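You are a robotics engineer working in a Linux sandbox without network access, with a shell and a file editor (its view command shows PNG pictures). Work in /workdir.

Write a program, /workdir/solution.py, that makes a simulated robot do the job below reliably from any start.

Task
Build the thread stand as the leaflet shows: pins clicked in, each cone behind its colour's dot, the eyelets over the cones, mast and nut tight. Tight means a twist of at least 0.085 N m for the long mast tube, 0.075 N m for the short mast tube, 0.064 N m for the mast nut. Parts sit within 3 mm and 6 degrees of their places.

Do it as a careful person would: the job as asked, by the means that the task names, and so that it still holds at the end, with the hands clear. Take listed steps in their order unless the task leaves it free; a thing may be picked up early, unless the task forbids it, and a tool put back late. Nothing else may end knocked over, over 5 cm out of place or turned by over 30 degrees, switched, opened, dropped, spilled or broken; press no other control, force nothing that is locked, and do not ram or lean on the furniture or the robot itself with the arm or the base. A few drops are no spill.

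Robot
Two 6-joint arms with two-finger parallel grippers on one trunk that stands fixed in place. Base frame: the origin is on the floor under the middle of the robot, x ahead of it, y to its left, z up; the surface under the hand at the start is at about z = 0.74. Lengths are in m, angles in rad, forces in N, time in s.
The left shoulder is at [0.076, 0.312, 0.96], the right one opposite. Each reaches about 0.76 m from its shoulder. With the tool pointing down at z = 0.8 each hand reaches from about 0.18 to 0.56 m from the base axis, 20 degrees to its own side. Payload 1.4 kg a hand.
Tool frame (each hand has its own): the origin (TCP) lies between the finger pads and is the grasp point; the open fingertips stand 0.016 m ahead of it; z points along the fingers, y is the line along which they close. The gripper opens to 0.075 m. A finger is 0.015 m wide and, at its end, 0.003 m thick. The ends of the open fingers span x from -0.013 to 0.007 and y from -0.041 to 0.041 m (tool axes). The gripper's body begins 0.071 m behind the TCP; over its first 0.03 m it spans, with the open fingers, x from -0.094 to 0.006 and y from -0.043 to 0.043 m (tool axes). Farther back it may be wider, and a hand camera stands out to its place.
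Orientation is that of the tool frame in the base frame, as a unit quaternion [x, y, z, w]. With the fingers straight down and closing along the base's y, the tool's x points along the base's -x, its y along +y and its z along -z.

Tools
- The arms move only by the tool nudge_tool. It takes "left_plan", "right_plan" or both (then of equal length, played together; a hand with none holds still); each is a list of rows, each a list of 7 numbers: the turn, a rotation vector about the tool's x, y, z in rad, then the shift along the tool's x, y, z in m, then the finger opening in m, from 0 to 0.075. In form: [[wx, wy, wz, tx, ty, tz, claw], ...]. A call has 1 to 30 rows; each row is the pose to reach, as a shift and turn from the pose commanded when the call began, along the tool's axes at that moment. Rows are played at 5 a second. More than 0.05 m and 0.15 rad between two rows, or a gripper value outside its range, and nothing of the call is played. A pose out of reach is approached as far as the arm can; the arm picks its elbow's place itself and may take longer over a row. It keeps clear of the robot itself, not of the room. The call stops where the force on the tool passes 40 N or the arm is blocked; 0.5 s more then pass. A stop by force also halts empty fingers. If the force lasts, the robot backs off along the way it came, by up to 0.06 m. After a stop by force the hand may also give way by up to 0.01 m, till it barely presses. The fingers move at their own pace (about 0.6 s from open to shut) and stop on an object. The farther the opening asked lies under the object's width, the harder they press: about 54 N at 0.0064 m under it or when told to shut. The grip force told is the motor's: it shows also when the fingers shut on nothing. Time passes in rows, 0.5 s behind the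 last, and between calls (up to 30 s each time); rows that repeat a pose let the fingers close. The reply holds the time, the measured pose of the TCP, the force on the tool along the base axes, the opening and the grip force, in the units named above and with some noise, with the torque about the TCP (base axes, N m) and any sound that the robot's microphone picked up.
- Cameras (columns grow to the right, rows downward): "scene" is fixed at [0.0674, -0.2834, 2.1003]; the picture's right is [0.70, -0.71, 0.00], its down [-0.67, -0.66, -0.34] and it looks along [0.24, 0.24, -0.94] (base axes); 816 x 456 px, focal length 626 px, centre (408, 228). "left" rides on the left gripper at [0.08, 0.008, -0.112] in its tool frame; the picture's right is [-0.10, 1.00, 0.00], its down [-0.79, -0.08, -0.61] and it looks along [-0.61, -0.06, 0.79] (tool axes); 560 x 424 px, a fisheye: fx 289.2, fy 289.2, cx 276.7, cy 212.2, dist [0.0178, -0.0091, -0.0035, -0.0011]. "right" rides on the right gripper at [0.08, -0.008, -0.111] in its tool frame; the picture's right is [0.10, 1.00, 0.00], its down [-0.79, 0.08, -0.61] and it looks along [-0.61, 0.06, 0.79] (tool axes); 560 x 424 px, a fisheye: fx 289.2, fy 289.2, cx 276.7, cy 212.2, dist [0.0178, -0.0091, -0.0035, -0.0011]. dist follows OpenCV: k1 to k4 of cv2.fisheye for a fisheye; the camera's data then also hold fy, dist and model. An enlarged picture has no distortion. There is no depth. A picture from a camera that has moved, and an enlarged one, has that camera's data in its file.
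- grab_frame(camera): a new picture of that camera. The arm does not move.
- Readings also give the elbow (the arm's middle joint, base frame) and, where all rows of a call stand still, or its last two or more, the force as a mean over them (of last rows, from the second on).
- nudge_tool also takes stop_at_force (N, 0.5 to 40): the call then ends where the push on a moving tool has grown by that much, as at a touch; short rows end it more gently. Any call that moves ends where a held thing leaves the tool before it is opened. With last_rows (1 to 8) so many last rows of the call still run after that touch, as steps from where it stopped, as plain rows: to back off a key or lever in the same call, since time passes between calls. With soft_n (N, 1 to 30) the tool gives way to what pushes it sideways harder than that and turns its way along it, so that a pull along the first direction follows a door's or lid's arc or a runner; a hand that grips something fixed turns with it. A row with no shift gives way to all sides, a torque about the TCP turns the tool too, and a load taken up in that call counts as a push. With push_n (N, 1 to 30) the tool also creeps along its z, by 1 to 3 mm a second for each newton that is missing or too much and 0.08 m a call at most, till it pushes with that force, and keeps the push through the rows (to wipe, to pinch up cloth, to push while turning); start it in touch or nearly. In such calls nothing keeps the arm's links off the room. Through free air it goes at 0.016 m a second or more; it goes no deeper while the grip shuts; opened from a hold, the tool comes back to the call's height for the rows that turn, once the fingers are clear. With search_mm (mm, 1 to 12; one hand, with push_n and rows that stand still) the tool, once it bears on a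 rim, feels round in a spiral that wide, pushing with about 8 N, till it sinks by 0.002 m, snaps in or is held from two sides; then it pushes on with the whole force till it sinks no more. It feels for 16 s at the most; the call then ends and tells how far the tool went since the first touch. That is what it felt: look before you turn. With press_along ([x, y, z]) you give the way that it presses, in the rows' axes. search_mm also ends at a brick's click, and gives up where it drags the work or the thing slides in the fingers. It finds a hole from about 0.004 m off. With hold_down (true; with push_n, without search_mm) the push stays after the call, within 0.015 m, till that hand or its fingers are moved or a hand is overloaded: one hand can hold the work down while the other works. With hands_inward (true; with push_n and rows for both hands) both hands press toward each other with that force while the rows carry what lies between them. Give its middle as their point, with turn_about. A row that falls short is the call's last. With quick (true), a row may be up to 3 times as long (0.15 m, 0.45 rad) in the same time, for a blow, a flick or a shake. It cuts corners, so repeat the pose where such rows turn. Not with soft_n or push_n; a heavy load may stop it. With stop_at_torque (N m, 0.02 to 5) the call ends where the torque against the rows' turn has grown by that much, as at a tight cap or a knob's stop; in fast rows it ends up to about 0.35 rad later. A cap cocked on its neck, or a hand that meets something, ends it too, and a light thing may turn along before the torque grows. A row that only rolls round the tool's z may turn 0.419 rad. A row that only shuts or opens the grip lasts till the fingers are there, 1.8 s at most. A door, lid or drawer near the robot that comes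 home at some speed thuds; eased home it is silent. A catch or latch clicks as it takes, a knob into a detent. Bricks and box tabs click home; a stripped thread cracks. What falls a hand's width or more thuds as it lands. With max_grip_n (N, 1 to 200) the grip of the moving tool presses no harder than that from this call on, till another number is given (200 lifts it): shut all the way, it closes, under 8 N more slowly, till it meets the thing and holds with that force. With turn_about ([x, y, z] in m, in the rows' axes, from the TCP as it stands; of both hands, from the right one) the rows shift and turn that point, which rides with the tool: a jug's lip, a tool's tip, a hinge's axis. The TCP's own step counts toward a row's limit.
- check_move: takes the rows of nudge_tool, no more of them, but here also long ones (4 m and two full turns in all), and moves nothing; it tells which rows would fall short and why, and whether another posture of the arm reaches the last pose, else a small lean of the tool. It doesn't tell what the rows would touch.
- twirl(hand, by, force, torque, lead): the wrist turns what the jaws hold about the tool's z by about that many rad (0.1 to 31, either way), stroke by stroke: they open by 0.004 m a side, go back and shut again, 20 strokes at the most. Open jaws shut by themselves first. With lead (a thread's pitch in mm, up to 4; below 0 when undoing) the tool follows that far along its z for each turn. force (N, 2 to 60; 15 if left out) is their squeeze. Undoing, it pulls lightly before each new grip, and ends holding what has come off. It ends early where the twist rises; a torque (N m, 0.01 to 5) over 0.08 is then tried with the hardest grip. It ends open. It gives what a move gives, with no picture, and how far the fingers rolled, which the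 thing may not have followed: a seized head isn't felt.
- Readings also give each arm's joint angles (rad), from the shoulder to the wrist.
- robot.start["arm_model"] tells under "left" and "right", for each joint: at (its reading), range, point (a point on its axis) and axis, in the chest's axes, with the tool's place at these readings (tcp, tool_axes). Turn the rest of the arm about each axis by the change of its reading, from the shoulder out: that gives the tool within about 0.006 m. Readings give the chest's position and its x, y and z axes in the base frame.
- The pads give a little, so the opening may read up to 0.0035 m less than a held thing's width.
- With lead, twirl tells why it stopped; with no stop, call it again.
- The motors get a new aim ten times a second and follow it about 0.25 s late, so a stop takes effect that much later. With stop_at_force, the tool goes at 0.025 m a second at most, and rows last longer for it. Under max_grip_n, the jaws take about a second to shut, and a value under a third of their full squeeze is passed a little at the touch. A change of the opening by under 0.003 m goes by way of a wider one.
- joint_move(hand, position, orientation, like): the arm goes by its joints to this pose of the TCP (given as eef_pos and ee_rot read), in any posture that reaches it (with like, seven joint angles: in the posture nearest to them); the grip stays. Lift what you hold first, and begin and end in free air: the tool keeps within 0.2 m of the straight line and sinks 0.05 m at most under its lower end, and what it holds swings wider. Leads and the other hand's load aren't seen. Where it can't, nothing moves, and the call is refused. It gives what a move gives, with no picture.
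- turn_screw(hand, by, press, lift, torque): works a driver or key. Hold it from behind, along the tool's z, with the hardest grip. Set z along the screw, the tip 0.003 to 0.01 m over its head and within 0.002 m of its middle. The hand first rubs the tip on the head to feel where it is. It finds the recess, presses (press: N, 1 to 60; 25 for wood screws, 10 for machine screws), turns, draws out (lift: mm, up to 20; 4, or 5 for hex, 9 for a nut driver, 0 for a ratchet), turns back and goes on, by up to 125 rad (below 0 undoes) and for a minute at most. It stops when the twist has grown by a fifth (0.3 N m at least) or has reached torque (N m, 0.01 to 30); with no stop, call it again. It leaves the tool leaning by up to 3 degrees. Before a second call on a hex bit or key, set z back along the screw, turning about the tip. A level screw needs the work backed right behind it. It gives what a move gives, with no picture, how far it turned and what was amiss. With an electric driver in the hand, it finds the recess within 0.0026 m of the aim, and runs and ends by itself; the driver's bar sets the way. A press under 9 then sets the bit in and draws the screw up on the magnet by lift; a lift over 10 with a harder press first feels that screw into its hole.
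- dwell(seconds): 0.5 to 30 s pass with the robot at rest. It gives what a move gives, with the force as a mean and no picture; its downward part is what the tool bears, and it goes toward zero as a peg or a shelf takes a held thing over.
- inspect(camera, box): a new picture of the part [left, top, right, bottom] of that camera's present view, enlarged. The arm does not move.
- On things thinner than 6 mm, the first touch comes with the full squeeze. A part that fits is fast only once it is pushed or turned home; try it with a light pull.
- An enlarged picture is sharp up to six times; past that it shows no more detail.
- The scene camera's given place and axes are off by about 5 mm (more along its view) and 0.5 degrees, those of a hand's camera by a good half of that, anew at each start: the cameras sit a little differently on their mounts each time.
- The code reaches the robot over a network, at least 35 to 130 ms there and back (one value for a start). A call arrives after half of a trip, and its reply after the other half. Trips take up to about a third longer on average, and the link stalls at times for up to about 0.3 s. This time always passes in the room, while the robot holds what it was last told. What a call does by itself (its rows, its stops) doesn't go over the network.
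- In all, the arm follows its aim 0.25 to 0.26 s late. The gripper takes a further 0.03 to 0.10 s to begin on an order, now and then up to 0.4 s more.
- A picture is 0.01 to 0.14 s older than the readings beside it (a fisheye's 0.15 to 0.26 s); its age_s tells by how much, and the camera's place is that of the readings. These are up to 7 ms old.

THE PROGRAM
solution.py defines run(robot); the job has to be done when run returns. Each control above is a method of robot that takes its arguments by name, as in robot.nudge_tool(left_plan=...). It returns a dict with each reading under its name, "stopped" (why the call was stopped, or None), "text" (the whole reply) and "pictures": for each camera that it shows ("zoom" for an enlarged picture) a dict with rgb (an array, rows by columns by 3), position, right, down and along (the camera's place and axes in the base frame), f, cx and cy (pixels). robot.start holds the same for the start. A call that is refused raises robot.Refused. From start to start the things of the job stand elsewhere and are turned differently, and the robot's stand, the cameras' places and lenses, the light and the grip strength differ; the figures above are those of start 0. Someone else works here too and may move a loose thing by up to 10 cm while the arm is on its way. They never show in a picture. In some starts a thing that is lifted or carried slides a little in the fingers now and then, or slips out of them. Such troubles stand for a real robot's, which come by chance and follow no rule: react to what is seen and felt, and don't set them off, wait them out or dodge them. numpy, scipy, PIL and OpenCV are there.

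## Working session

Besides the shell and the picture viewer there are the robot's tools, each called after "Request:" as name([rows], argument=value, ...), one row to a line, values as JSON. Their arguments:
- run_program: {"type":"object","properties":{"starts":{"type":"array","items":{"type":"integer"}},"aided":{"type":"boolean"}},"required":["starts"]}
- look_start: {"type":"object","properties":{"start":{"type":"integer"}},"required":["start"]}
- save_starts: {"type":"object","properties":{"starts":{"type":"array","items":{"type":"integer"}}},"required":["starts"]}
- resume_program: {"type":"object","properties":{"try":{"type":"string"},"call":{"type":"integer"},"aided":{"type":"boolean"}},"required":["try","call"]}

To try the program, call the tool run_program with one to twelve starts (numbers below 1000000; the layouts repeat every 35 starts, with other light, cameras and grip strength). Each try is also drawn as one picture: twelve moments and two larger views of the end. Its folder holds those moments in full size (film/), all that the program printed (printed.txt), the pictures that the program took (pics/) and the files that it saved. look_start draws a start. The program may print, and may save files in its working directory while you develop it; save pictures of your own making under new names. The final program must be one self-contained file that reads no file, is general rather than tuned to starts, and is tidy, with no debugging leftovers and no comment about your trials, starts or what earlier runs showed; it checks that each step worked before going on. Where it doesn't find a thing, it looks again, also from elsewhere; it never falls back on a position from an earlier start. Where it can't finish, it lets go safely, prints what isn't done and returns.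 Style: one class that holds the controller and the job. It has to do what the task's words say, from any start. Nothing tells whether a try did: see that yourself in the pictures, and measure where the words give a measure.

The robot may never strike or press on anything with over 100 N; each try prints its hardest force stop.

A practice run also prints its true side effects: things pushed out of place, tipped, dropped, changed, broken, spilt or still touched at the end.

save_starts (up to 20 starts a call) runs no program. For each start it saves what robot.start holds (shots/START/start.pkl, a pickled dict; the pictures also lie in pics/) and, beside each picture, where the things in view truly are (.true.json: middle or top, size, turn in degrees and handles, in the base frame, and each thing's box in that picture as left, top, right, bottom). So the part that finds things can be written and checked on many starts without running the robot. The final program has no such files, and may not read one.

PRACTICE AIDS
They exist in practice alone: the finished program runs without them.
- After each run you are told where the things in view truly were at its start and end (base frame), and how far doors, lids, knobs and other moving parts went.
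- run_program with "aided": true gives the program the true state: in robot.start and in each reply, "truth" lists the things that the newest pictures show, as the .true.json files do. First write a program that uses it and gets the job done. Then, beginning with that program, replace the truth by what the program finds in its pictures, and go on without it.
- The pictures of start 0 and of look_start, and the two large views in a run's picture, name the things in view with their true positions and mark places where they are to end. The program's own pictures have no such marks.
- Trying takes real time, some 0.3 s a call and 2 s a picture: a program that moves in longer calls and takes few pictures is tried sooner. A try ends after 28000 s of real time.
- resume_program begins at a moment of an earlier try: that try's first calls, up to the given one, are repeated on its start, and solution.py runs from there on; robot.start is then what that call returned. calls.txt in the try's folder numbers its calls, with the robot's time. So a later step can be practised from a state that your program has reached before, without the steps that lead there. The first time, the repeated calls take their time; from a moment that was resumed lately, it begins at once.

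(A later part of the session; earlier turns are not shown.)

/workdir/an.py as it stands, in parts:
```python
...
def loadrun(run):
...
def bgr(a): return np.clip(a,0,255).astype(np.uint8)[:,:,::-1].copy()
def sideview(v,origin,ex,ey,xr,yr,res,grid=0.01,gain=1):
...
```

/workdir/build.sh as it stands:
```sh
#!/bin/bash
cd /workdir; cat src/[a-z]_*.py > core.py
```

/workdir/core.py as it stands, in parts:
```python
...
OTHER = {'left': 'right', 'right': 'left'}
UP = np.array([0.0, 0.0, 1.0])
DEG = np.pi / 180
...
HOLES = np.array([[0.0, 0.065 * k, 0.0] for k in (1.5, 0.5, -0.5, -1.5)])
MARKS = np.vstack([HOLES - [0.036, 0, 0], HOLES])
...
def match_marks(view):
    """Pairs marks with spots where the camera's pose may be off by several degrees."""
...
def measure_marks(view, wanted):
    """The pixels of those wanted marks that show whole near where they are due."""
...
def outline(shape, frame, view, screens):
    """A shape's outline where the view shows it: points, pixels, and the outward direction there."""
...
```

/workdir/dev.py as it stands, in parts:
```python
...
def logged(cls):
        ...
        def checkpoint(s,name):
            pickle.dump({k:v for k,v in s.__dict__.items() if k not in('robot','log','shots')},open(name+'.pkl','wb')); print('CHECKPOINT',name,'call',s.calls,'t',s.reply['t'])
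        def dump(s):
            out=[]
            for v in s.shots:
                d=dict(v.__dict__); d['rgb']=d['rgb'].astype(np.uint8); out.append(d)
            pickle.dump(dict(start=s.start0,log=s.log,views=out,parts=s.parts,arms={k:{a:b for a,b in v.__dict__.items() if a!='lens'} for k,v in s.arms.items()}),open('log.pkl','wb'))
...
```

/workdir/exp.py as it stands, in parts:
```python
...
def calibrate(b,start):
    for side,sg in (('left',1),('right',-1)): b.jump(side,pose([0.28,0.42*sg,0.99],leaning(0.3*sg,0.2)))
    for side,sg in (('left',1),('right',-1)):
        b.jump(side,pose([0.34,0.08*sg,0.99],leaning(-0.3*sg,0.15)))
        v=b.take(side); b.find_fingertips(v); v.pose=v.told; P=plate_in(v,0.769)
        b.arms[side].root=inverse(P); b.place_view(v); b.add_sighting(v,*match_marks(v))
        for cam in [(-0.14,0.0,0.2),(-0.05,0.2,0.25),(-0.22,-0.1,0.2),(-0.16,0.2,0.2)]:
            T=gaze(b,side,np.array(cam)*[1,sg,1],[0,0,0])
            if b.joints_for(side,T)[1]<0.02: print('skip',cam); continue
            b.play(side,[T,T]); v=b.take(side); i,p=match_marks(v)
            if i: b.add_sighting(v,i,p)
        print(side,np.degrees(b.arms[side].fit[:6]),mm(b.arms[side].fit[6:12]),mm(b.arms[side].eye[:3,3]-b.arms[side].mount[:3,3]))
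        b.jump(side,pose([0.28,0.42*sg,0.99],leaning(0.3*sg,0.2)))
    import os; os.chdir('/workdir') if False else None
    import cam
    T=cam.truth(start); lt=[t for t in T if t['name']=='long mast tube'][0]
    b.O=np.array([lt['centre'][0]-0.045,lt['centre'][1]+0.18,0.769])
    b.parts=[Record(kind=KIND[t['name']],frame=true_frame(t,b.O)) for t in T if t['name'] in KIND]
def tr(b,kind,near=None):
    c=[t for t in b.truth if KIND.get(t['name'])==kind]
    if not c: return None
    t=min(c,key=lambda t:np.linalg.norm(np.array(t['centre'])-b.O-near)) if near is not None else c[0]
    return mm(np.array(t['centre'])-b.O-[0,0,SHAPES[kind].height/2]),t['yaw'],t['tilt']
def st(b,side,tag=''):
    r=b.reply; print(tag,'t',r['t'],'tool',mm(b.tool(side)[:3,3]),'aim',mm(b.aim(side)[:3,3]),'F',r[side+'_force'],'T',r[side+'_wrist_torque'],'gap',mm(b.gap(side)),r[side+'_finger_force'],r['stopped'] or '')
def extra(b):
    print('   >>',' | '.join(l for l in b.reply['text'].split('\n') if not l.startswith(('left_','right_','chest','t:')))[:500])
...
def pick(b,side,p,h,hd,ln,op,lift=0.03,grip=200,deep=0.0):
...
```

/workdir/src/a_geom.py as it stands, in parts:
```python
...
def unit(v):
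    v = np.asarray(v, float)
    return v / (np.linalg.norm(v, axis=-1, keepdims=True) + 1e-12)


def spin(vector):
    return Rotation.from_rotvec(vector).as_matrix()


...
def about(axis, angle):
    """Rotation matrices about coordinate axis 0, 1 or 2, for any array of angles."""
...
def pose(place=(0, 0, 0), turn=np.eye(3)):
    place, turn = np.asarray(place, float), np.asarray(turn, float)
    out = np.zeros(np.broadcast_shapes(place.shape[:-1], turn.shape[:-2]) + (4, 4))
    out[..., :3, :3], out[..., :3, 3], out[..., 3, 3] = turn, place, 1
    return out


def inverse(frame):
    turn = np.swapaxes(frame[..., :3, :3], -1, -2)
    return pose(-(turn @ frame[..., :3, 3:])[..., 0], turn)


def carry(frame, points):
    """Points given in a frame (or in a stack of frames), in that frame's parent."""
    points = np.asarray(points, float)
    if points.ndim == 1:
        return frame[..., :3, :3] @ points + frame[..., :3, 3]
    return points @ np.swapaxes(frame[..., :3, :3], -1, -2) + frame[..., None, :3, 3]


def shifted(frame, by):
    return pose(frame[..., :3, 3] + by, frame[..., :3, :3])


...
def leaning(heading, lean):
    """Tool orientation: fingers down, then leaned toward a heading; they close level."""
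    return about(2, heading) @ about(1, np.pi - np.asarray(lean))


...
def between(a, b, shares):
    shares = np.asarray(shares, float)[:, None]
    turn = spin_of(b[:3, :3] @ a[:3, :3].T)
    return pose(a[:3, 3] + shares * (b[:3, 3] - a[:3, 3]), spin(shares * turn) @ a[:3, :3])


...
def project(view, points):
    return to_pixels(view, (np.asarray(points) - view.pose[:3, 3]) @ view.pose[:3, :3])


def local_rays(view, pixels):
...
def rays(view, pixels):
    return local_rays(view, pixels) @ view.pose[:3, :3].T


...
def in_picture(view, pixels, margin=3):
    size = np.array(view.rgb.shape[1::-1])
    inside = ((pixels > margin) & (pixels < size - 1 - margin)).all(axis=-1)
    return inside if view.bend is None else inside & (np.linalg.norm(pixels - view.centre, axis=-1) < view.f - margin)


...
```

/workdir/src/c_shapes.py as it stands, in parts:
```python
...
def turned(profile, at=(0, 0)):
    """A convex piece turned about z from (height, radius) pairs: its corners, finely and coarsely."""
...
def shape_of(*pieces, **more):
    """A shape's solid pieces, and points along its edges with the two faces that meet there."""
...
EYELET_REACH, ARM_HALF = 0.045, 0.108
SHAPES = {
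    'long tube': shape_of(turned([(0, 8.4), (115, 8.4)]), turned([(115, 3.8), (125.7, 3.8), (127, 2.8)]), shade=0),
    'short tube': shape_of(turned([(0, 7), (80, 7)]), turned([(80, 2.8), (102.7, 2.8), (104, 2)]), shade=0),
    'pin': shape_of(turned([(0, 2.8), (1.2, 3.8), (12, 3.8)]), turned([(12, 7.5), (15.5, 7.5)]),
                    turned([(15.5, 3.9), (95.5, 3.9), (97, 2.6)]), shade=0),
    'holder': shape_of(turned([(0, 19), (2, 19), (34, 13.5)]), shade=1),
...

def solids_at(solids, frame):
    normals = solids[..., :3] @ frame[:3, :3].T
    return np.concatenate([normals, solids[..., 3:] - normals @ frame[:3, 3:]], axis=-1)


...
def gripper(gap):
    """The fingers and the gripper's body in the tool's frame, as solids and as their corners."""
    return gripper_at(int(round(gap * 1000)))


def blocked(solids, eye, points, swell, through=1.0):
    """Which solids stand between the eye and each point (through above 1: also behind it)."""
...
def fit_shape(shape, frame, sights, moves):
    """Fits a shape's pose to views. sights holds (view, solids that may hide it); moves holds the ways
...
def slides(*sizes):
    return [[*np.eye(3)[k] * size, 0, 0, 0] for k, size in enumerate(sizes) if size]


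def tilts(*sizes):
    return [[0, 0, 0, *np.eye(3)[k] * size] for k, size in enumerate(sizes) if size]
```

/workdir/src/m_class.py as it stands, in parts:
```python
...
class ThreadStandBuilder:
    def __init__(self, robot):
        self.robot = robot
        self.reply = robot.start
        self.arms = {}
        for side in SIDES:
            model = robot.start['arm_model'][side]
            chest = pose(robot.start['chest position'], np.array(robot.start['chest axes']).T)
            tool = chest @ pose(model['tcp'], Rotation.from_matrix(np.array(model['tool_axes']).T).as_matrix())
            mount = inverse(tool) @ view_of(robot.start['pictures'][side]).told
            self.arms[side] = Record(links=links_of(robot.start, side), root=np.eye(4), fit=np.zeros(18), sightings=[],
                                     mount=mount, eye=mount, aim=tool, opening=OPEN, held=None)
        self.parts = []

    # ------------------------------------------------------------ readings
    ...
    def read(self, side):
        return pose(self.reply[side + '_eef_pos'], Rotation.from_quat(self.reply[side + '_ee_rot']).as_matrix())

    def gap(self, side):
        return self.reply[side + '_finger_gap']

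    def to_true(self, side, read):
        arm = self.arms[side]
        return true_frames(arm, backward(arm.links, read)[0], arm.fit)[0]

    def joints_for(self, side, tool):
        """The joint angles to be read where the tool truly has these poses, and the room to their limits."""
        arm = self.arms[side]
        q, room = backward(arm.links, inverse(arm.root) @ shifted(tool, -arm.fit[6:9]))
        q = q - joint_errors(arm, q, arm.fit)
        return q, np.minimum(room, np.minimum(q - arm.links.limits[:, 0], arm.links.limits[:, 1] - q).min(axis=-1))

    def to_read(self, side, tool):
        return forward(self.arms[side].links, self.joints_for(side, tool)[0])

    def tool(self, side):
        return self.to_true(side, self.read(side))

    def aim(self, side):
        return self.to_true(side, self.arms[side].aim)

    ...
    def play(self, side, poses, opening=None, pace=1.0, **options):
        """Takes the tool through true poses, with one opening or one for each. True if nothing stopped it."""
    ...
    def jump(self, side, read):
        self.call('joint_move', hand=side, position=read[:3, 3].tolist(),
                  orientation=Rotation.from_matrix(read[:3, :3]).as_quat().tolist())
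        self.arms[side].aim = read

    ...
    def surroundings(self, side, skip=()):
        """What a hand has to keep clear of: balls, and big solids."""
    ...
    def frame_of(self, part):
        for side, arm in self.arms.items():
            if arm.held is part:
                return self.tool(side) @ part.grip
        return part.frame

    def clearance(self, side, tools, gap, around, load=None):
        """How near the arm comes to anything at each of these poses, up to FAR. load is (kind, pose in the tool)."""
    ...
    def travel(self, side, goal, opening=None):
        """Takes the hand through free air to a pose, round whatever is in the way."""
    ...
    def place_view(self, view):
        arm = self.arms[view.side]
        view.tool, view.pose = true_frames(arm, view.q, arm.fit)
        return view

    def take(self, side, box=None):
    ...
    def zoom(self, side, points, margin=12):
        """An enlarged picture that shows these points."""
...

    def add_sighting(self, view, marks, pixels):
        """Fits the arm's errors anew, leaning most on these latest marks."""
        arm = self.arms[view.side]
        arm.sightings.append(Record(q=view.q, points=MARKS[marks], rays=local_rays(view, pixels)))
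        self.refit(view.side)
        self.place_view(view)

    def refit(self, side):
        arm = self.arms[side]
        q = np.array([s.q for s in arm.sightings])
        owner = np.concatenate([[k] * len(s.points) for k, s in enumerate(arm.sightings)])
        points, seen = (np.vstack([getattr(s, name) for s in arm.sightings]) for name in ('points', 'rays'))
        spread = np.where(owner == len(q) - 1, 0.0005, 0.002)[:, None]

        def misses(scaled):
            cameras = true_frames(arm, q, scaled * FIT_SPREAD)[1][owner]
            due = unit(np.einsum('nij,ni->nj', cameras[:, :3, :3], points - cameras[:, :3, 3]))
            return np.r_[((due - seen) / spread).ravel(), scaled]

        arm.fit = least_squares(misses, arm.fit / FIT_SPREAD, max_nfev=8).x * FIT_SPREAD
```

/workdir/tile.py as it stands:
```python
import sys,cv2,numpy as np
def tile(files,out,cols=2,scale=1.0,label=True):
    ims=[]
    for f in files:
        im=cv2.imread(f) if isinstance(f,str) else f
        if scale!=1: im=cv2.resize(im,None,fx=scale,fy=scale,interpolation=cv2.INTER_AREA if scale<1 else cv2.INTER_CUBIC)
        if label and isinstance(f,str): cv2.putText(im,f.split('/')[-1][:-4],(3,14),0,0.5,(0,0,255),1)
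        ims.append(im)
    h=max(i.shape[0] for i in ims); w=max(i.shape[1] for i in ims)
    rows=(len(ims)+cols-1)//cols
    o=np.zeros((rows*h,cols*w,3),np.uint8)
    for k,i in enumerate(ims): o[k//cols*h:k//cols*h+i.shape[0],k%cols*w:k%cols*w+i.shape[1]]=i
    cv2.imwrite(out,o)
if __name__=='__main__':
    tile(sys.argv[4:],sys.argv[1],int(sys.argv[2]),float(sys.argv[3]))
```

```bash
cd /workdir; python - <<'E'
s=open('src/c_shapes.py').read()
s=s.replace("SHAPES = {\n","SHAPES = {\n    'stud': shape_of(turned([(0, 5), (13, 5), (14, 4)]), shade=0),\n")
s=s.replace("def solids_at(","STUD = np.array([0.045, 0.0, 0.0])\n\n\ndef solids_at(")
open('src/c_shapes.py','w').write(s)
s=open('src/m_class.py').read()
s=s.replace("        self.parts = []\n","        self.parts = [Record(kind='stud', frame=pose(STUD))]\n")
a=s.index('    def add_sighting('); b=s.index('    def refit(')
s=s[:a]+'''    def screens(self, view, skip=()):
        """The solids that may hide something from a view."""
        other = OTHER[view.side]
        return np.vstack([solids_at(gripper(view.gap).solids[:7], view.tool), solids_at(gripper(self.gap(other)).solids, self.tool(other))]
                         + [solids_at(SHAPES[part.kind].solids, self.frame_of(part)) for part in self.parts
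                            if not any(part is one for one in skip)])

    def viewpoint(self, side, points, skip=(), across=None, dips=(20, 32, 45), unlike=()):
        """Takes a hand to where its camera has a free sight of some points.
        With across (a camera's place) it looks crosswise to that; unlike lists places not to look from."""
        arm, middle = self.arms[side], np.mean(points, axis=0)
        heading, dip, reach = (grid.ravel() for grid in np.meshgrid(np.arange(-150, 151, 15) * DEG, np.array(dips) * DEG, [0.21, 0.26, 0.33]))
        eyes = middle - reach[:, None] * leaning(heading, np.pi / 2 - dip)[:, :, 2]
        turns = leaning(heading, np.pi / 2 - dip - 18 * DEG)
        tools = np.concatenate([[self.aim(side)], pose(eyes - turns @ arm.eye[:3, 3], turns)])
        cameras = tools @ arm.eye
        sights = middle - cameras[:, :3, 3]
        q, room = self.joints_for(side, tools)
        cost = 3 * np.linalg.norm(sights, axis=1) + 0.1 * np.abs(q - q[0]).max(axis=1) + 0.3 * (np.arange(len(q)) > 0)
        if across is not None:
            cost += 2 * (unit(sights[:, :2]) @ unit((middle - across)[:2])) ** 2
        for place in unlike:
            cost += 2 * (np.linalg.norm(cameras[:, :3, 3] - place, axis=1) < 0.07)
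        around = self.surroundings(side)
        for k in np.argsort(cost):
            view = Record(**{**vars(arm.lens), 'pose': cameras[k], 'tool': tools[k], 'gap': self.gap(side)})
            if (room[k] > 0.04 and in_picture(view, project(view, points), 30).all()
                    and not blocked(self.screens(view, skip), cameras[k, :3, 3], points, 0.004).any()
                    and self.clearance(side, tools[k:k + 1], view.gap, around)[0] > 0.02):
                return k == 0 or self.travel(side, tools[k])
        return False

    def anchor(self, view, part=None):
        """Corrects a view's pose, and the arm's errors with it, by a part that stands fast or by the plate's marks."""
        if part is None:
            free = ~blocked(self.screens(view), view.pose[:3, 3], MARKS + 0.001 * UP, 0.002).any(axis=1)
            marks, pixels = measure_marks(view, np.flatnonzero(free))
            points = MARKS[marks]
        else:
            shape = SHAPES[part.kind]
            screens = self.screens(view, [part])
            sight = unit(carry(part.frame, shape.height * UP) - view.pose[:3, 3])
            level = unit(np.cross(sight, UP))
            fit = fit_shape(shape, part.frame, [(view, screens)], [[*0.002 * way, 0, 0, 0] for way in (level, np.cross(sight, level))])
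            print('   anchor', view.side, part.kind, np.round((fit.frame[:3, 3] - part.frame[:3, 3]) * 1000, 1), round(fit.share, 2), round(fit.seen))
            points = carry(part.frame, [shape.height * UP] if fit.share > 0.4 else np.zeros((0, 3)))
            pixels = project(view, carry(fit.frame, [shape.height * UP]))
        if len(points):
            self.add_sighting(view, points, pixels)
        return len(points) > 0

    def add_sighting(self, view, points, pixels):
        """Fits the arm's errors anew, leaning most on these latest points of known place."""
        arm = self.arms[view.side]
        arm.sightings.append(Record(q=view.q, points=points, rays=local_rays(view, pixels)))
        self.refit(view.side)
        self.place_view(view)
        left_over = np.cross(rays(view, pixels), unit(points - view.pose[:3, 3])).mean(axis=0)
        view.pose[:3, :3] = spin(left_over) @ view.pose[:3, :3]

'''+s[b:]
s+='''
    # ------------------------------------------------------------ handling

    def line_up(self, side, mouth, target):
        """Measures with both cameras how the held part stands to the mouth that it is to enter."""
        part, other = self.arms[side].held, OTHER[side]
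        shape = SHAPES[part.kind]
        points = np.array([mouth, carry(self.frame_of(part), 0.004 * UP)])
        eye = (self.tool(side) @ self.arms[side].eye)[:3, 3]
        both = self.viewpoint(other, points, [part, target], across=eye)
        shown = [*points, mouth - 0.02 * UP, carry(self.frame_of(part), min(shape.height, 0.05) * UP)]
        if target is None:
            shown.append(mouth - [0.036, 0, 0])
        views = [self.zoom(hand, shown, 25) for hand in (side, other)[:1 + both]]
        views = [view for view in views if self.anchor(view, target)]
        before = self.frame_of(part)
        fit = fit_shape(shape, before, [(view, self.screens(view, [part])) for view in views],
                        slides(0.002, 0.002, 0.0015) + tilts(1.5 * DEG, 1.5 * DEG))
        part.grip = inverse(self.tool(side)) @ fit.frame
        print('   line_up', len(views), np.round((fit.frame[:3, 3] - before[:3, 3]) * 1000, 1), 'at', np.round(fit.frame[:3, 3] * 1000, 1),
              'axis', np.round(fit.frame[:2, 2] / DEG, 1), round(fit.share, 2), round(fit.seen))
        return fit

    def upright(self, frame, place):
        """A part's frame set upright at a place, turned as little as that needs."""
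        axis = np.cross(frame[:3, 2], UP)
        return pose(place, spin(unit(axis) * np.arctan2(np.linalg.norm(axis), frame[2, 2])) @ frame[:3, :3])

    def lower(self, side, place, heights, **options):
        """Lowers the held part's foot along the vertical through a place, making up for the drift of the soft joints."""
        part = self.arms[side].held
        frame, drift = self.upright(self.frame_of(part), place), np.zeros(3)
        drift[:2] = (self.aim(side) @ part.grip - self.frame_of(part))[:2, 3]
        for height in heights:
            self.play(side, [shifted(frame, drift + height * UP) @ inverse(part.grip)] * 2, **options)
            miss = self.frame_of(part)[:3, 3] - place
            print('   lower', round(height * 1000, 1), np.round(miss * 1000, 1), self.reply[side + '_force'], self.reply['stopped'] or '')
            drift[:2] -= 0.6 * miss[:2]
        return miss
'''
open('src/m_class.py','w').write(s)
s=open('exp.py').read()
s=s.replace("b.place_view(v); b.add_sighting(v,*match_marks(v))","b.place_view(v); i,p=match_marks(v); b.add_sighting(v,MARKS[i],p)").replace("if i: b.add_sighting(v,i,p)","if i: b.add_sighting(v,MARKS[i],p)")
s=s.replace("b.parts=[Record","b.parts+=[Record")
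s+='''
def park(b,s): sg=1 if s=='left' else -1; b.travel(s,b.to_true(s,pose([0.28,0.42*sg,0.99],leaning(0.3*sg,0.2))))
def let_go(b,s,op,back=0.05):
    p=b.arms[s].held; p.frame=b.frame_of(p); b.arms[s].held=None; A=b.aim(s); T=b.tool(s)
    b.play(s,[T,T],op); b.play(s,between(T,T@pose([0,0,-back]),[.3,.6,1]))
'''
open('exp.py','w').write(s)
E
./build.sh; cat > solution.py <<'E'
import sys; sys.path.insert(0,'/workdir')
from exp import *
def run(robot):
    b=logged(ThreadStandBuilder)(robot,'009_start0/five')
    try:
        s='right'; p=part(b,'long tube'); b.arms[s].held=None; p.frame=pose([0.045,0,0.0])
        T=pose([0.045,0.002,0.095],leaning(70*DEG,40*DEG)); b.arms[s].aim=b.to_read(s,pose([0.045,0,0.095],leaning(70*DEG,40*DEG)))
        b.play(s,[b.aim(s)@pose([0,0,-0.06])],0.03); b.jump(s,b.read(s))
        q=part(b,'short tube'); pick(b,s,q,0.068,5,45,0.04,lift=0.035)
        b.checkpoint('short_picked')
        mouth=np.array([0.045,0,0.127])
        T=pose(mouth+[0,0,0.008],about(2,30*DEG))@inverse(q.grip); b.travel(s,shifted(T,[0,0,0.015])); b.play(s,[T,T])
        b.line_up(s,mouth,p); print('truth',tr(b,'short tube'))
        b.checkpoint('short_hover')
        b.lower(s,mouth,[0.005,0.003,0.001,-0.002,-0.005,-0.008,-0.011,-0.014]); b.take(s); print('truth',tr(b,'short tube'))
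        b.checkpoint('short_on')
    finally: b.dump()
E
```

```text
(no output)
```

Request:
resume_program(try="010_start0", call=151, aided=true)

```text
start 0: the program ran to its end; ended at 282 s after 25 calls; force stops 0; side effects: stand top is still touched; picture: runs/013_start0/film.png
truly, at the start (base frame, m): cone holder middle [0.46, 0.198, 0.768], turned -91.0 degrees; cone holder middle [0.464, 0.285, 0.757], turned -86.0 degrees; cone holder middle [0.606, -0.004, 0.768], turned -175.0 degrees; cone holder middle [0.298, -0.061, 0.763], turned -134.0 degrees; overlock cone middle [0.465, -0.336, 0.801], turned -63.0 degrees; overlock cone middle [0.365, -0.26, 0.801], turned -90.0 degrees; overlock cone middle [0.372, -0.337, 0.801], turned -99.0 degrees; overlock cone middle [0.45, -0.26, 0.801], turned -90.0 degrees; thread guide arm middle [0.387, -0.08, 0.766], turned -90.0 degrees; spool pin middle [0.51, 0.1, 0.801], turned -90.0 degrees; spool pin middle [0.51, 0.148, 0.801], turned -90.0 degrees; spool pin middle [0.56, 0.124, 0.801], turned -90.0 degrees; spool pin middle [0.56, 0.172, 0.801], turned -90.0 degrees; long mast tube middle [0.55, -0.26, 0.814], turned -90.0 degrees; short mast tube middle [0.55, -0.33, 0.803], turned -90.0 degrees; mast nut middle [0.58, 0.2, 0.758], turned -90.0 degrees
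truly, at the end (base frame, m): cone holder middle [0.46, 0.198, 0.768], turned -91.0 degrees; cone holder middle [0.464, 0.285, 0.757], turned -86.0 degrees; cone holder middle [0.606, -0.004, 0.768], turned -175.0 degrees; cone holder middle [0.298, -0.061, 0.763], turned -134.0 degrees; overlock cone middle [0.465, -0.336, 0.801], turned -63.0 degrees; overlock cone middle [0.365, -0.26, 0.801], turned -90.0 degrees; overlock cone middle [0.372, -0.337, 0.801], turned -99.0 degrees; overlock cone middle [0.45, -0.26, 0.801], turned -90.0 degrees; thread guide arm middle [0.387, -0.08, 0.766], turned -90.0 degrees; spool pin middle [0.51, 0.1, 0.801], turned -90.0 degrees; spool pin middle [0.51, 0.148, 0.801], turned -90.0 degrees; spool pin middle [0.56, 0.124, 0.801], turned -90.0 degrees; spool pin middle [0.56, 0.172, 0.801], turned -90.0 degrees; long mast tube middle [0.55, -0.08, 0.833], turned -85.0 degrees; short mast tube middle [0.55, -0.08, 0.94], turned -60.0 degrees; mast nut middle [0.58, 0.2, 0.758], turned -90.0 degrees
clear [ 4.4 -4.6 -0.5] 0.9175439334573829
at grasp t 259.7 tool [  45.4 -249.5   49.7] aim [  47.4 -249.7   49.5] F [-2.8, -0.6, 0.2] T [0.0, 0.03, 0.0] gap 39.7 0.0 
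shut t 261.1 tool [  46.  -250.2   49.6] aim [  47.4 -249.7   49.5] F [-2.0, 0.2, -0.4] T [0.01, -0.01, 0.02] gap 12.9 53.9 
   >> right joints allow a turn about the tool's z of: [2.269, -1.92]
lifted t 262.8 tool [  45.4 -249.9   81.2] aim [  47.4 -249.7   84.5] F [-0.6, 0.2, -1.7] T [0.0, -0.05, -0.01] gap 12.8 54.6 
   >> right joints allow a turn about the tool's z of: [2.269, -1.92]
model [  44.3 -249.7   13.6] truth (array([  45., -250.,   13.]), -90.0, 1)
CHECKPOINT short_picked call 81 t 262.8
   anchor right long tube [0.3 0.9 1.1] 0.59 43
   anchor left long tube [ 1.8  2.8 -1.9] 0.68 55
   line_up 2 [-0.  -1.7  0.3] at [ 42.5  -4.8 133.9] axis [0.6 1.5] 0.73 133
truth (array([ 42.,  -4., 134.]), -60.0, 1)
CHECKPOINT short_hover call 86 t 272.3
   lower 5.0 [ 1.  -0.3  5.4] [1.0, 0.0, -0.2] 
   lower 3.0 [0.  0.1 2.3] [1.2, 0.3, 0.2] 
   lower 1.0 [0.7 0.4 1.2] [0.1, 0.3, 1.0] 
   lower -2.0 [ 0.4  0.7 -2.1] [0.9, -0.2, 0.2] 
   lower -5.0 [-0.2 -0.3 -6.4] [1.6, 1.1, -0.2] 
   lower -8.0 [ 0.5  0.6 -7.8] [1.5, 0.6, 2.2] 
   lower -11.0 [ 1.2  0.8 -8.1] [0.0, -1.0, 6.4] 
   lower -14.0 [ 2.3  0.  -8.9] [-0.7, -0.9, 6.9] 
truth (array([ 45.,   0., 119.]), -60.0, 0)
CHECKPOINT short_on call 95 t 281.4
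```

```bash
cd /workdir; cat >> exp.py <<'E'
def strokes(b,s,C,z,h0,h1,lean,grip,op,kind,n,tq=0.12,deep=0.0,also=None):
    T=lambda h:pose([C[0],C[1],z],leaning(h*DEG,lean*DEG))@pose([0,0,-deep])
    head=lambda:np.degrees(np.arctan2(*b.aim(s)[[0,1],1]*[-1,1]))
    stops=0
    for k in range(n):
        h=head(); m=int(abs(h1-h)/8)+1
        ok=b.play(s,[T(x) for x in np.linspace(h,h1,m+1)[1:]],stop_at_torque=tq); st(b,s,'turned %.0f'%(h-head()))
        if not ok: extra(b); stops+=1
        b.play(s,[b.aim(s)]*2,op)
        if not ok: st(b,s,'   opened')
        if k%3==2 or not ok: b.take(s); print('   truth',tr(b,kind),tr(b,also) if also else '')
        if stops>=2: break
        h=head(); m=int(abs(h0-h)/8)+1
        b.play(s,[T(x) for x in np.linspace(h,h0,m+1)[1:]]+[T(h0)]); b.play(s,[T(h0)],0.0,max_grip_n=grip)
E
cat > solution.py <<'E'
import sys; sys.path.insert(0,'/workdir')
from exp import *
def run(robot):
    b=logged(ThreadStandBuilder)(robot,'013_start0/short_on')
    f=open('out.txt','w'); sys.stdout=f
    try:
        s='right'; q=b.arms[s].held; park(b,'left')
        strokes(b,s,STUD,0.186,80,-35,45,32,0.028,'short tube',16)
        b.arms[s].held=None; q.frame=pose(STUD+[0,0,0.115]); b.play(s,[b.aim(s)@pose([0,0,-0.06])]); st(b,s); park(b,s); st(b,s)
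        b.checkpoint('mast')
        s='left'; p=part(b,'pin',[0.005,0.18,0]); pick(b,s,p,0.080,-10,40,0.03,lift=0.03)
        mouth=HOLES[0]
        T=pose(mouth+[0,0,0.010],about(2,-10*DEG))@inverse(p.grip); b.travel(s,shifted(T,[0,0,0.015])); b.play(s,[T,T])
        b.line_up(s,mouth,None); print('truth',tr(b,'pin',mouth))
        b.checkpoint('pin_hover')
        for h in [0.005,0.003,0.001,-0.002,-0.005,-0.008,-0.011,-0.014,-0.017,-0.020,-0.023,-0.026,-0.029]:
            b.lower(s,mouth,[h]); 
            if 'click' in b.reply['text']: extra(b); print(b.reply.keys()); break
        b.take(s); print('truth',tr(b,'pin',mouth))
        b.checkpoint('pin_in')
    finally: b.dump(); f.close(); sys.stdout=sys.__stdout__
E
```

```text
(no output)
```

Request:
resume_program(try="013_start0", call=176, aided=true)

```text
start 0: the program ran to its end; ended at 425 s after 78 calls; force stops 0; side effects: stand pin is still touched; picture: runs/014_start0/film.png
truly, at the start (base frame, m): cone holder middle [0.46, 0.198, 0.768], turned -91.0 degrees; cone holder middle [0.464, 0.285, 0.757], turned -86.0 degrees; cone holder middle [0.606, -0.004, 0.768], turned -175.0 degrees; cone holder middle [0.298, -0.061, 0.763], turned -134.0 degrees; overlock cone middle [0.465, -0.336, 0.801], turned -63.0 degrees; overlock cone middle [0.365, -0.26, 0.801], turned -90.0 degrees; overlock cone middle [0.372, -0.337, 0.801], turned -99.0 degrees; overlock cone middle [0.45, -0.26, 0.801], turned -90.0 degrees; thread guide arm middle [0.387, -0.08, 0.766], turned -90.0 degrees; spool pin middle [0.51, 0.1, 0.801], turned -90.0 degrees; spool pin middle [0.51, 0.148, 0.801], turned -90.0 degrees; spool pin middle [0.56, 0.124, 0.801], turned -90.0 degrees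; spool pin middle [0.56, 0.172, 0.801], turned -90.0 degrees; long mast tube middle [0.55, -0.26, 0.814], turned -90.0 degrees; short mast tube middle [0.55, -0.33, 0.803], turned -90.0 degrees; mast nut middle [0.58, 0.2, 0.758], turned -90.0 degrees
truly, at the end (base frame, m): cone holder middle [0.46, 0.198, 0.768], turned -91.0 degrees; cone holder middle [0.464, 0.285, 0.757], turned -86.0 degrees; cone holder middle [0.606, -0.004, 0.768], turned -175.0 degrees; cone holder middle [0.298, -0.061, 0.763], turned -134.0 degrees; overlock cone middle [0.465, -0.336, 0.801], turned -63.0 degrees; overlock cone middle [0.365, -0.26, 0.801], turned -90.0 degrees; overlock cone middle [0.372, -0.337, 0.801], turned -99.0 degrees; overlock cone middle [0.45, -0.26, 0.801], turned -90.0 degrees; thread guide arm middle [0.387, -0.08, 0.766], turned -90.0 degrees; spool pin middle [0.508, 0.018, 0.807], turned -100.0 degrees; spool pin middle [0.51, 0.148, 0.801], turned -90.0 degrees; spool pin middle [0.56, 0.124, 0.801], turned -90.0 degrees; spool pin middle [0.56, 0.172, 0.801], turned -90.0 degrees; long mast tube middle [0.55, -0.08, 0.833], turned -85.0 degrees; short mast tube middle [0.55, -0.08, 0.936], turned -56.0 degrees; mast nut middle [0.58, 0.2, 0.758], turned -90.0 degrees
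```

```bash
cd /workdir; cat runs/014_start0/out.txt; tail -2 runs/013_start0/calls.txt
```

```text
turned 70 t 287.9 tool [ 45.2   0.2 186.8] aim [ 45.   0. 186.] F [-4.0, -4.3, -1.4] T [0.04, -0.06, 0.04] gap 12.7 53.9 
turned 115 t 298.1 tool [ 45.2  -0.2 185.6] aim [ 45.   0. 186.] F [-2.7, -3.9, -0.1] T [-0.11, -0.09, 0.01] gap 12.8 31.7 
turned 115 t 308.1 tool [ 44.2   1.1 184.4] aim [ 45.   0. 186.] F [-4.0, -4.3, -0.3] T [0.1, -0.01, 0.04] gap 12.8 32.3 
   truth (array([ 45.,   0., 118.]), -1.0, 0) 
turned 115 t 318.5 tool [ 44.3   0.7 186. ] aim [ 45.   0. 186.] F [-4.5, -4.6, -0.3] T [0.06, -0.01, 0.05] gap 12.8 32.2 
turned 115 t 329.1 tool [ 44.7   0.7 184.6] aim [ 45.   0. 186.] F [-3.9, -4.9, -0.6] T [0.09, -0.09, 0.04] gap 12.7 31.8 
turned 115 t 339.3 tool [ 45.    0.1 185.5] aim [ 45.   0. 186.] F [-3.9, -3.1, 0.1] T [0.05, -0.05, 0.1] gap 12.8 32.0 
   truth (array([ 45.,   0., 117.]), 16.0, 0) 
turned 115 t 349.9 tool [ 44.5   0.7 185.4] aim [ 45.   0. 186.] F [-3.5, -4.7, -0.6] T [0.02, -0.07, 0.04] gap 12.6 31.8 
turned 115 t 360.1 tool [ 44.9  -0.3 187.6] aim [ 45.   0. 186.] F [-3.6, -3.7, -0.1] T [-0.07, -0.06, 0.05] gap 13.0 31.5 
turned 115 t 370.3 tool [ 45.3  -0.  188. ] aim [ 45.   0. 186.] F [-3.6, -2.9, 0.3] T [0.03, -0.08, 0.03] gap 12.9 32.1 
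   truth (array([ 45.,   0., 116.]), 32.0, 0) 
turned 89 t 380.4 tool [ 45.8  -0.6 188.6] aim [ 45.8  -0.6 188.6] F [1.7, 2.1, 3.9] T [-0.02, 0.15, -0.12] gap 12.9 31.7 stopped in row 13 (right hand): the torque grew by the amount asked; the commanded pose is now the measured one
   >> right joints allow a turn about the tool's z of: [1.571, -2.618] | stopped in row 13 (right hand): the torque grew by the amount asked; the commanded pose is now the measured one
   opened t 381.7 tool [ 45.5   0.1 187.6] aim [ 45.8  -0.6 188.5] F [0.8, 0.8, 1.2] T [0.0, 0.0, 0.05] gap 27.7 0.1 
   truth (array([ 45.,   0., 115.]), -56.0, 0) 
turned 5 t 387.4 tool [ 45.3   0.6 182.5] aim [ 45.3   0.6 182.5] F [-3.9, -1.0, -1.1] T [0.05, -0.12, -0.13] gap 12.8 31.9 stopped in row 3 (right hand): the torque grew by the amount asked; the commanded pose is now the measured one
   >> right joints allow a turn about the tool's z of: [2.967, -1.047] | stopped in row 3 (right hand): the torque grew by the amount asked; the commanded pose is now the measured one
   opened t 388.6 tool [ 44.5   0.9 181.8] aim [ 45.3   0.6 182.5] F [2.9, 1.2, 0.4] T [-0.06, 0.04, -0.02] gap 28.0 0.0 
   truth (array([ 45.,   0., 115.]), -56.0, 0) 
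 t 389.8 tool [ 34.7 -39.  223. ] aim [ 34.3 -40.  225.3] F [-1.9, -1.0, -1.7] T [0.05, -0.04, -0.01] gap 28.0 0.1 
 t 393.3 tool [-226.4 -337.3  217.2] aim [-228.4 -335.9  218.5] F [1.3, -1.6, 1.0] T [0.0, 0.01, 0.04] gap 28.0 0.1 
CHECKPOINT mast call 145 t 393.3
clear [28.1 23.  12.2] 0.9398833444959478
at grasp t 401.0 tool [  4.4 180.   63. ] aim [  2.7 178.3  62.4] F [1.6, -0.2, -0.9] T [0.0, 0.04, 0.01] gap 30.4 0.0 
shut t 402.4 tool [  5.1 179.5  63.6] aim [  2.7 178.3  62.4] F [-0.7, 1.0, 0.5] T [0.02, 0.01, -0.02] gap 6.7 54.3 
   >> left joints allow a turn about the tool's z of: [2.269, -1.745]
lifted t 404.1 tool [  4.6 179.5  90.8] aim [  2.7 178.3  92.4] F [0.2, 0.5, -2.6] T [-0.04, -0.04, -0.02] gap 6.7 54.0 
   >> left joints allow a turn about the tool's z of: [2.269, -1.745]
model [  4.1 180.2  10.6] truth (array([  4. , 180. ,  10.5]), -90.0, 1)
   line_up 2 [ 3.2 -1.2 -0.1] at [ 0.5 95.6 14.4] axis [-0.9 -0.9] 0.5 132
truth (array([ 1. , 95. , 11.5]), -100.0, 0)
CHECKPOINT pin_hover call 159 t 410.7
   lower 5.0 [-0.1  0.8  6. ] [0.6, -0.3, 1.1] 
   lower 3.0 [-0.3  1.2  3.9] [0.1, -0.3, 0.9] 
   lower 1.0 [-0.7  0.8  2.3] [0.2, 0.1, 0.2] 
   lower -2.0 [-1.  -0.8 -0.6] [-1.8, 0.9, 2.6] 
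   lower -5.0 [ 0.4  0.6 -3.2] [-4.0, 1.7, 5.3] 
   lower -8.0 [-0.6 -0.6 -4.4] [-2.1, 2.4, 6.8] 
   lower -11.0 [ 0.2  0.6 -5.9] [-4.4, 2.9, 9.8] 
   lower -14.0 [ 0.2  0.5 -9. ] [-3.8, 2.1, 8.9] 
   lower -17.0 [  0.7  -0.1 -10.6] [-4.6, 2.1, 12.8] 
   lower -20.0 [  2.3  -1.6 -11.1] [-5.2, 3.2, 14.2] 
   lower -23.0 [  7.1  -3.4 -11.2] [-4.8, 3.4, 14.9] 
   lower -26.0 [  7.1  -4.6 -11.2] [-3.7, 2.5, 14.7] 
   lower -29.0 [  6.9  -4.7 -10.9] [-3.0, 1.0, 11.2] 
truth (array([  3. ,  98. , -10.5]), -100.0, 3)
CHECKPOINT pin_in call 173 t 424.7
175 281.4 s nudge_tool
176 281.5 s grab_frame
```

```bash
cd /workdir; cat > v1.py <<'E'
from an import *
import sys
def overlay(v,items,gain=0.8):
    im=bgr(255*(v.rgb/255)**gain)
    for kind,F in items:
        ln=outline(SHAPES[kind],F,v,[])
        for q in ln.pixels: cv2.circle(im,tuple(np.rint(q*16).astype(int)),12,(0,0,255),-1,cv2.LINE_AA,4)
    return im
if __name__=='__main__':
    b,V,L=loadrun('013_start0'); ims=[overlay(v,[('long tube',pose(STUD)),('short tube',pose([.0425,-.0048,.1339],spin([-1.5*DEG,.6*DEG,0])))]) for v in V if v.bend is None]
    b,V,L=loadrun('014_start0'); ims+=[overlay(v,[('pin',pose([.0005,.0956,.0144],spin([.9*DEG,-.9*DEG,0])))]) for v in V if v.bend is None]
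    ims.append(cv2.resize(bgr(V[-1].rgb[:200,180:380]),(560,560),interpolation=cv2.INTER_CUBIC))
    tile(ims,'/tmp/t1.png',3,1)
    print(set(l for n,a,r in L for l in r['text'].split('\n') if not l.startswith(('left','right','chest','t:','truth')) and len(l)<200))
E
python v1.py
```

```text
{'stopped in row 3 (right hand): the torque grew by the amount asked; the commanded pose is now the measured one', '4.15 times; it has an f, cx and cy of its own', 'taken', 'stopped in row 13 (right hand): the torque grew by the amount asked; the commanded pose is now the measured one', '2.47 times; it has an f, cx and cy of its own', 'heard: snap'}
```

View /tmp/t1.png

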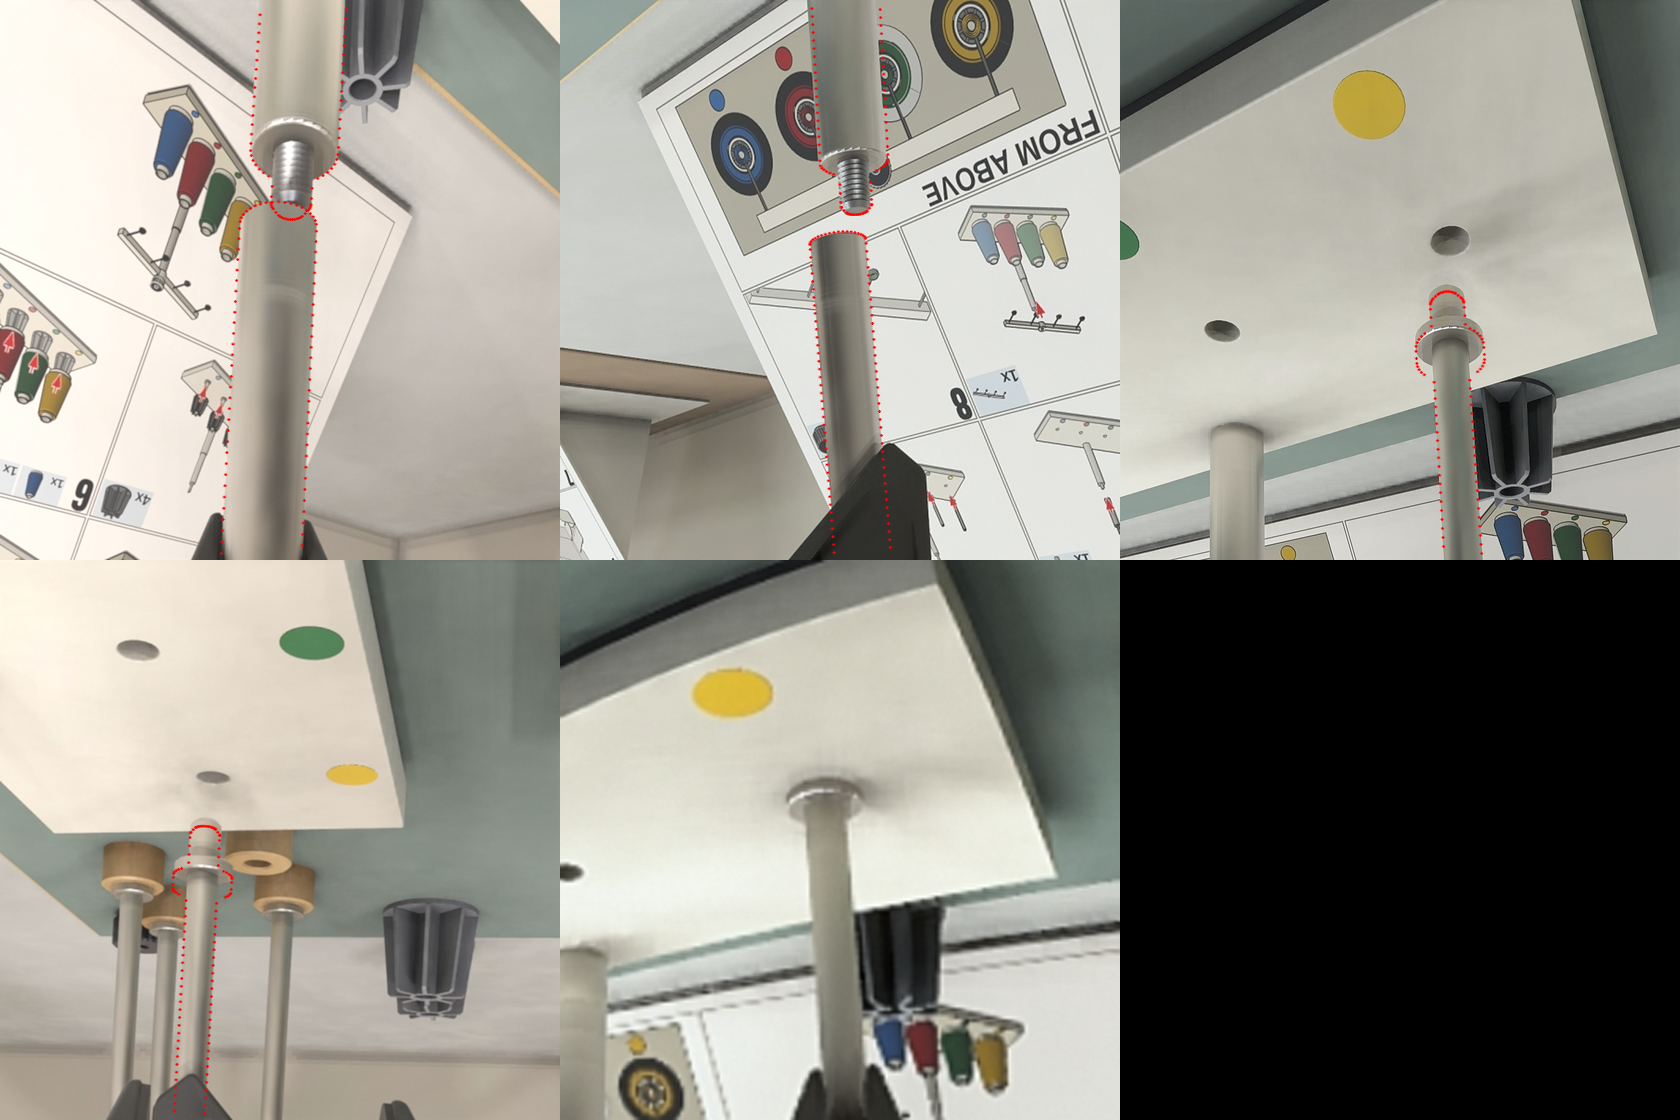

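```bash
cd /workdir; cat > v2.py <<'E'
from an import *
def side(v,o,xr,yr,res,grid=0.005):
    d=unit((np.array(o)-v.pose[:3,3])*[1,1,0]); print('dip',np.degrees(np.arctan2((v.pose[:3,3]-o)[2],np.linalg.norm((v.pose[:3,3]-o)[:2]))))
    return sideview(v,o,np.cross(d,UP),UP,xr,yr,res,grid,1.2)
if __name__=='__main__':
    b,V,L=loadrun('014_start0'); Z=[v for v in V if v.bend is None]
    print([(i,r['t']) for i,(n,a,r) in enumerate(L) if 'snap' in r['text']],[k for n,a,r in L if 'snap' in r['text'] for k in r if 'left' not in k and 'right' not in k])
    ims=[side(v,[.0005,.0956,.0115],(-0.02,0.02),(-0.012,0.04),0.0001) for v in Z]
    b,V,L=loadrun('007_start4'); Z=[v for v in V if v.bend is None]
    ims.append(side(Z[0],[.005,.18,-.0145],(-0.02,0.02),(-0.012,0.04),0.0001))
    ims.append(side(Z[0],[.005,.18,-.0145],(-0.02,0.02),(0.06,0.112),0.0001))
    tile(ims,'/tmp/t1.png',4,1)
E
python v2.py
```

```text
[(71, 419.5)] ['stopped', 'text', 't', 'chest position', 'chest axes', 'heard', 'truth']
dip 38.443469294021554
dip 19.47859459681683
dip 49.60433001330345
dip 49.60433001330345
```

View /tmp/t1.png

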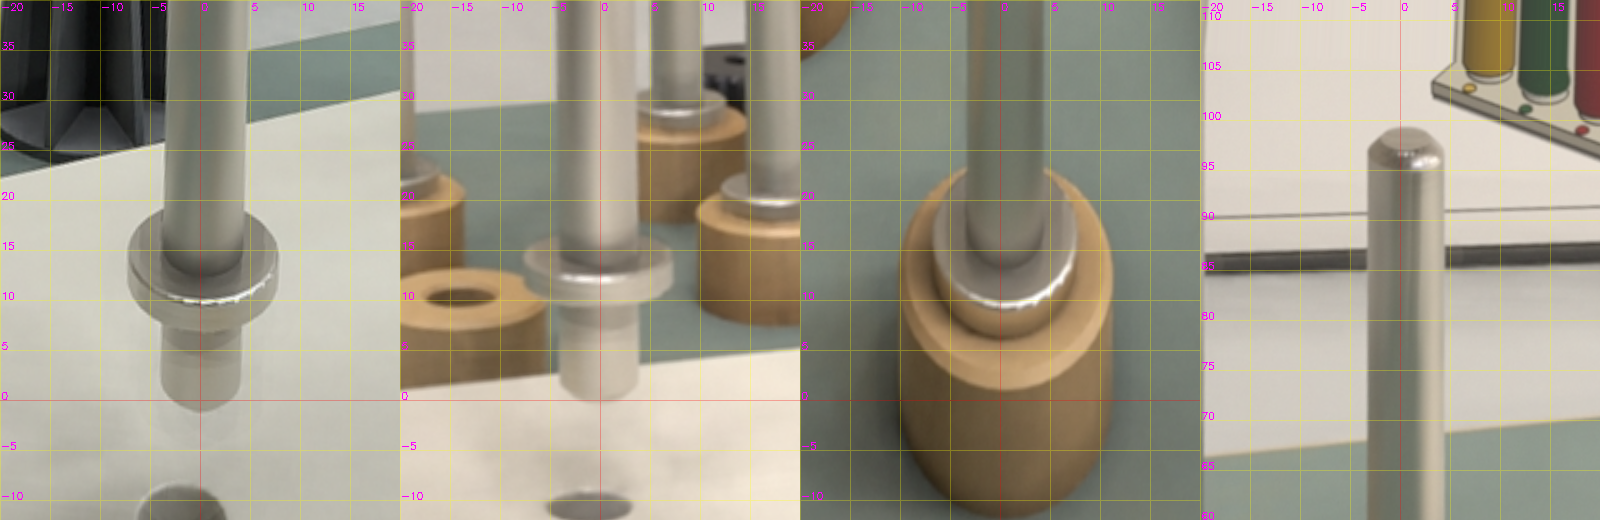

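```bash
cd /workdir
python - <<'E'
s=open('src/c_shapes.py').read()
s=s.replace("""turned([(0, 2.8), (1.2, 3.8), (12, 3.8)]), turned([(12, 7.5), (15.5, 7.5)]),
                    turned([(15.5, 3.9), (95.5, 3.9), (97, 2.6)])""","""turned([(0, 2.8), (1.2, 4), (11, 4)]), turned([(11, 7.5), (14, 7.5)]),
                    turned([(14, 4), (95.2, 4), (97, 2.2)])""")
open('src/c_shapes.py','w').write(s)
E
./build.sh; cat > solution.py <<'E'
import sys; sys.path.insert(0,'/workdir')
from exp import *
def run(robot):
    b=logged(ThreadStandBuilder)(robot,'014_start0/pin_in')
    f=open('out.txt','w'); sys.stdout=f
    try:
        s='left'; p=b.arms[s].held; let_go(b,s,0.025); p.frame=pose(HOLES[0]-[0,0,0.011]); b.take(s); print('truth',tr(b,'pin',HOLES[0]))
        h=part(b,'holder',[-0.045,0.278,0]); pick(b,s,h,0.020,-30,45,0.06,lift=0.03,grip=30,deep=0.004)
        mouth=HOLES[0]+[0,0,0.086]
        T=pose(mouth+[0,0,0.010],about(2,10*DEG))@inverse(h.grip); b.travel(s,shifted(T,[0,0,0.015])); b.play(s,[T,T])
        b.line_up(s,mouth,p); print('truth',tr(b,'holder',mouth))
        b.checkpoint('holder_hover')
        b.lower(s,mouth,[0.005,0.002,-0.002,-0.006,-0.015,-0.03,-0.05,-0.07,-0.08,-0.084]); b.take(s); print('truth',tr(b,'holder',mouth))
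        let_go(b,s,0.05); b.take(s); print('truth',tr(b,'holder',mouth)); b.zoom(s,[HOLES[0],HOLES[0]+[0,0,0.04]],30)
        park(b,s)
        b.checkpoint('holder_on')
        s='right'; c=part(b,'cone',[-0.04,-0.256,0]); pick(b,s,c,0.078,-25,40,0.06,lift=0.03,grip=30,deep=0.0)
        T=pose(mouth+[0,0,0.008],about(2,65*DEG))@inverse(c.grip); b.travel(s,shifted(T,[0,0,0.01])); b.play(s,[T,T])
        b.line_up(s,mouth,p); print('truth',tr(b,'cone',mouth))
        b.lower(s,mouth,[0.002,-0.02,-0.04,-0.055,-0.065,-0.072,-0.078,-0.082,-0.086]); b.take(s); print('truth',tr(b,'cone',mouth))
        let_go(b,s,0.05); b.take(s); print('truth',tr(b,'cone',mouth)); b.zoom('left',[HOLES[0],HOLES[0]+[0,0,0.1]],30)
        park(b,s)
        b.checkpoint('cone_on')
    finally: b.dump(); f.close(); sys.stdout=sys.__stdout__
E
tail -1 runs/014_start0/calls.txt
```

```text
254 424.9 s grab_frame
```

Request:
resume_program(try="014_start0", call=254, aided=true)

```text
start 0: the program ran to its end; ended at 514 s after 60 calls; force stops 0; side effects: none; picture: runs/015_start0/film.png
truly, at the start (base frame, m): cone holder middle [0.46, 0.198, 0.768], turned -91.0 degrees; cone holder middle [0.464, 0.285, 0.757], turned -86.0 degrees; cone holder middle [0.606, -0.004, 0.768], turned -175.0 degrees; cone holder middle [0.298, -0.061, 0.763], turned -134.0 degrees; overlock cone middle [0.465, -0.336, 0.801], turned -63.0 degrees; overlock cone middle [0.365, -0.26, 0.801], turned -90.0 degrees; overlock cone middle [0.372, -0.337, 0.801], turned -99.0 degrees; overlock cone middle [0.45, -0.26, 0.801], turned -90.0 degrees; thread guide arm middle [0.387, -0.08, 0.766], turned -90.0 degrees; spool pin middle [0.51, 0.1, 0.801], turned -90.0 degrees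; spool pin middle [0.51, 0.148, 0.801], turned -90.0 degrees; spool pin middle [0.56, 0.124, 0.801], turned -90.0 degrees; spool pin middle [0.56, 0.172, 0.801], turned -90.0 degrees; long mast tube middle [0.55, -0.26, 0.814], turned -90.0 degrees; short mast tube middle [0.55, -0.33, 0.803], turned -90.0 degrees; mast nut middle [0.58, 0.2, 0.758], turned -90.0 degrees
truly, at the end (base frame, m): cone holder middle [0.505, 0.018, 0.789], turned -82.0 degrees; cone holder middle [0.464, 0.285, 0.757], turned -86.0 degrees; cone holder middle [0.606, -0.004, 0.768], turned -175.0 degrees; cone holder middle [0.298, -0.061, 0.763], turned -134.0 degrees; overlock cone middle [0.504, 0.017, 0.819], turned 8.0 degrees; overlock cone middle [0.365, -0.26, 0.801], turned -90.0 degrees; overlock cone middle [0.372, -0.337, 0.801], turned -99.0 degrees; overlock cone middle [0.45, -0.26, 0.801], turned -90.0 degrees; thread guide arm middle [0.387, -0.08, 0.766], turned -90.0 degrees; spool pin middle [0.505, 0.019, 0.807], turned -100.0 degrees; spool pin middle [0.51, 0.148, 0.801], turned -90.0 degrees; spool pin middle [0.56, 0.124, 0.801], turned -90.0 degrees; spool pin middle [0.56, 0.172, 0.801], turned -90.0 degrees; long mast tube middle [0.55, -0.08, 0.833], turned -85.0 degrees; short mast tube middle [0.55, -0.08, 0.936], turned -55.0 degrees; mast nut middle [0.58, 0.2, 0.758], turned -90.0 degrees
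```

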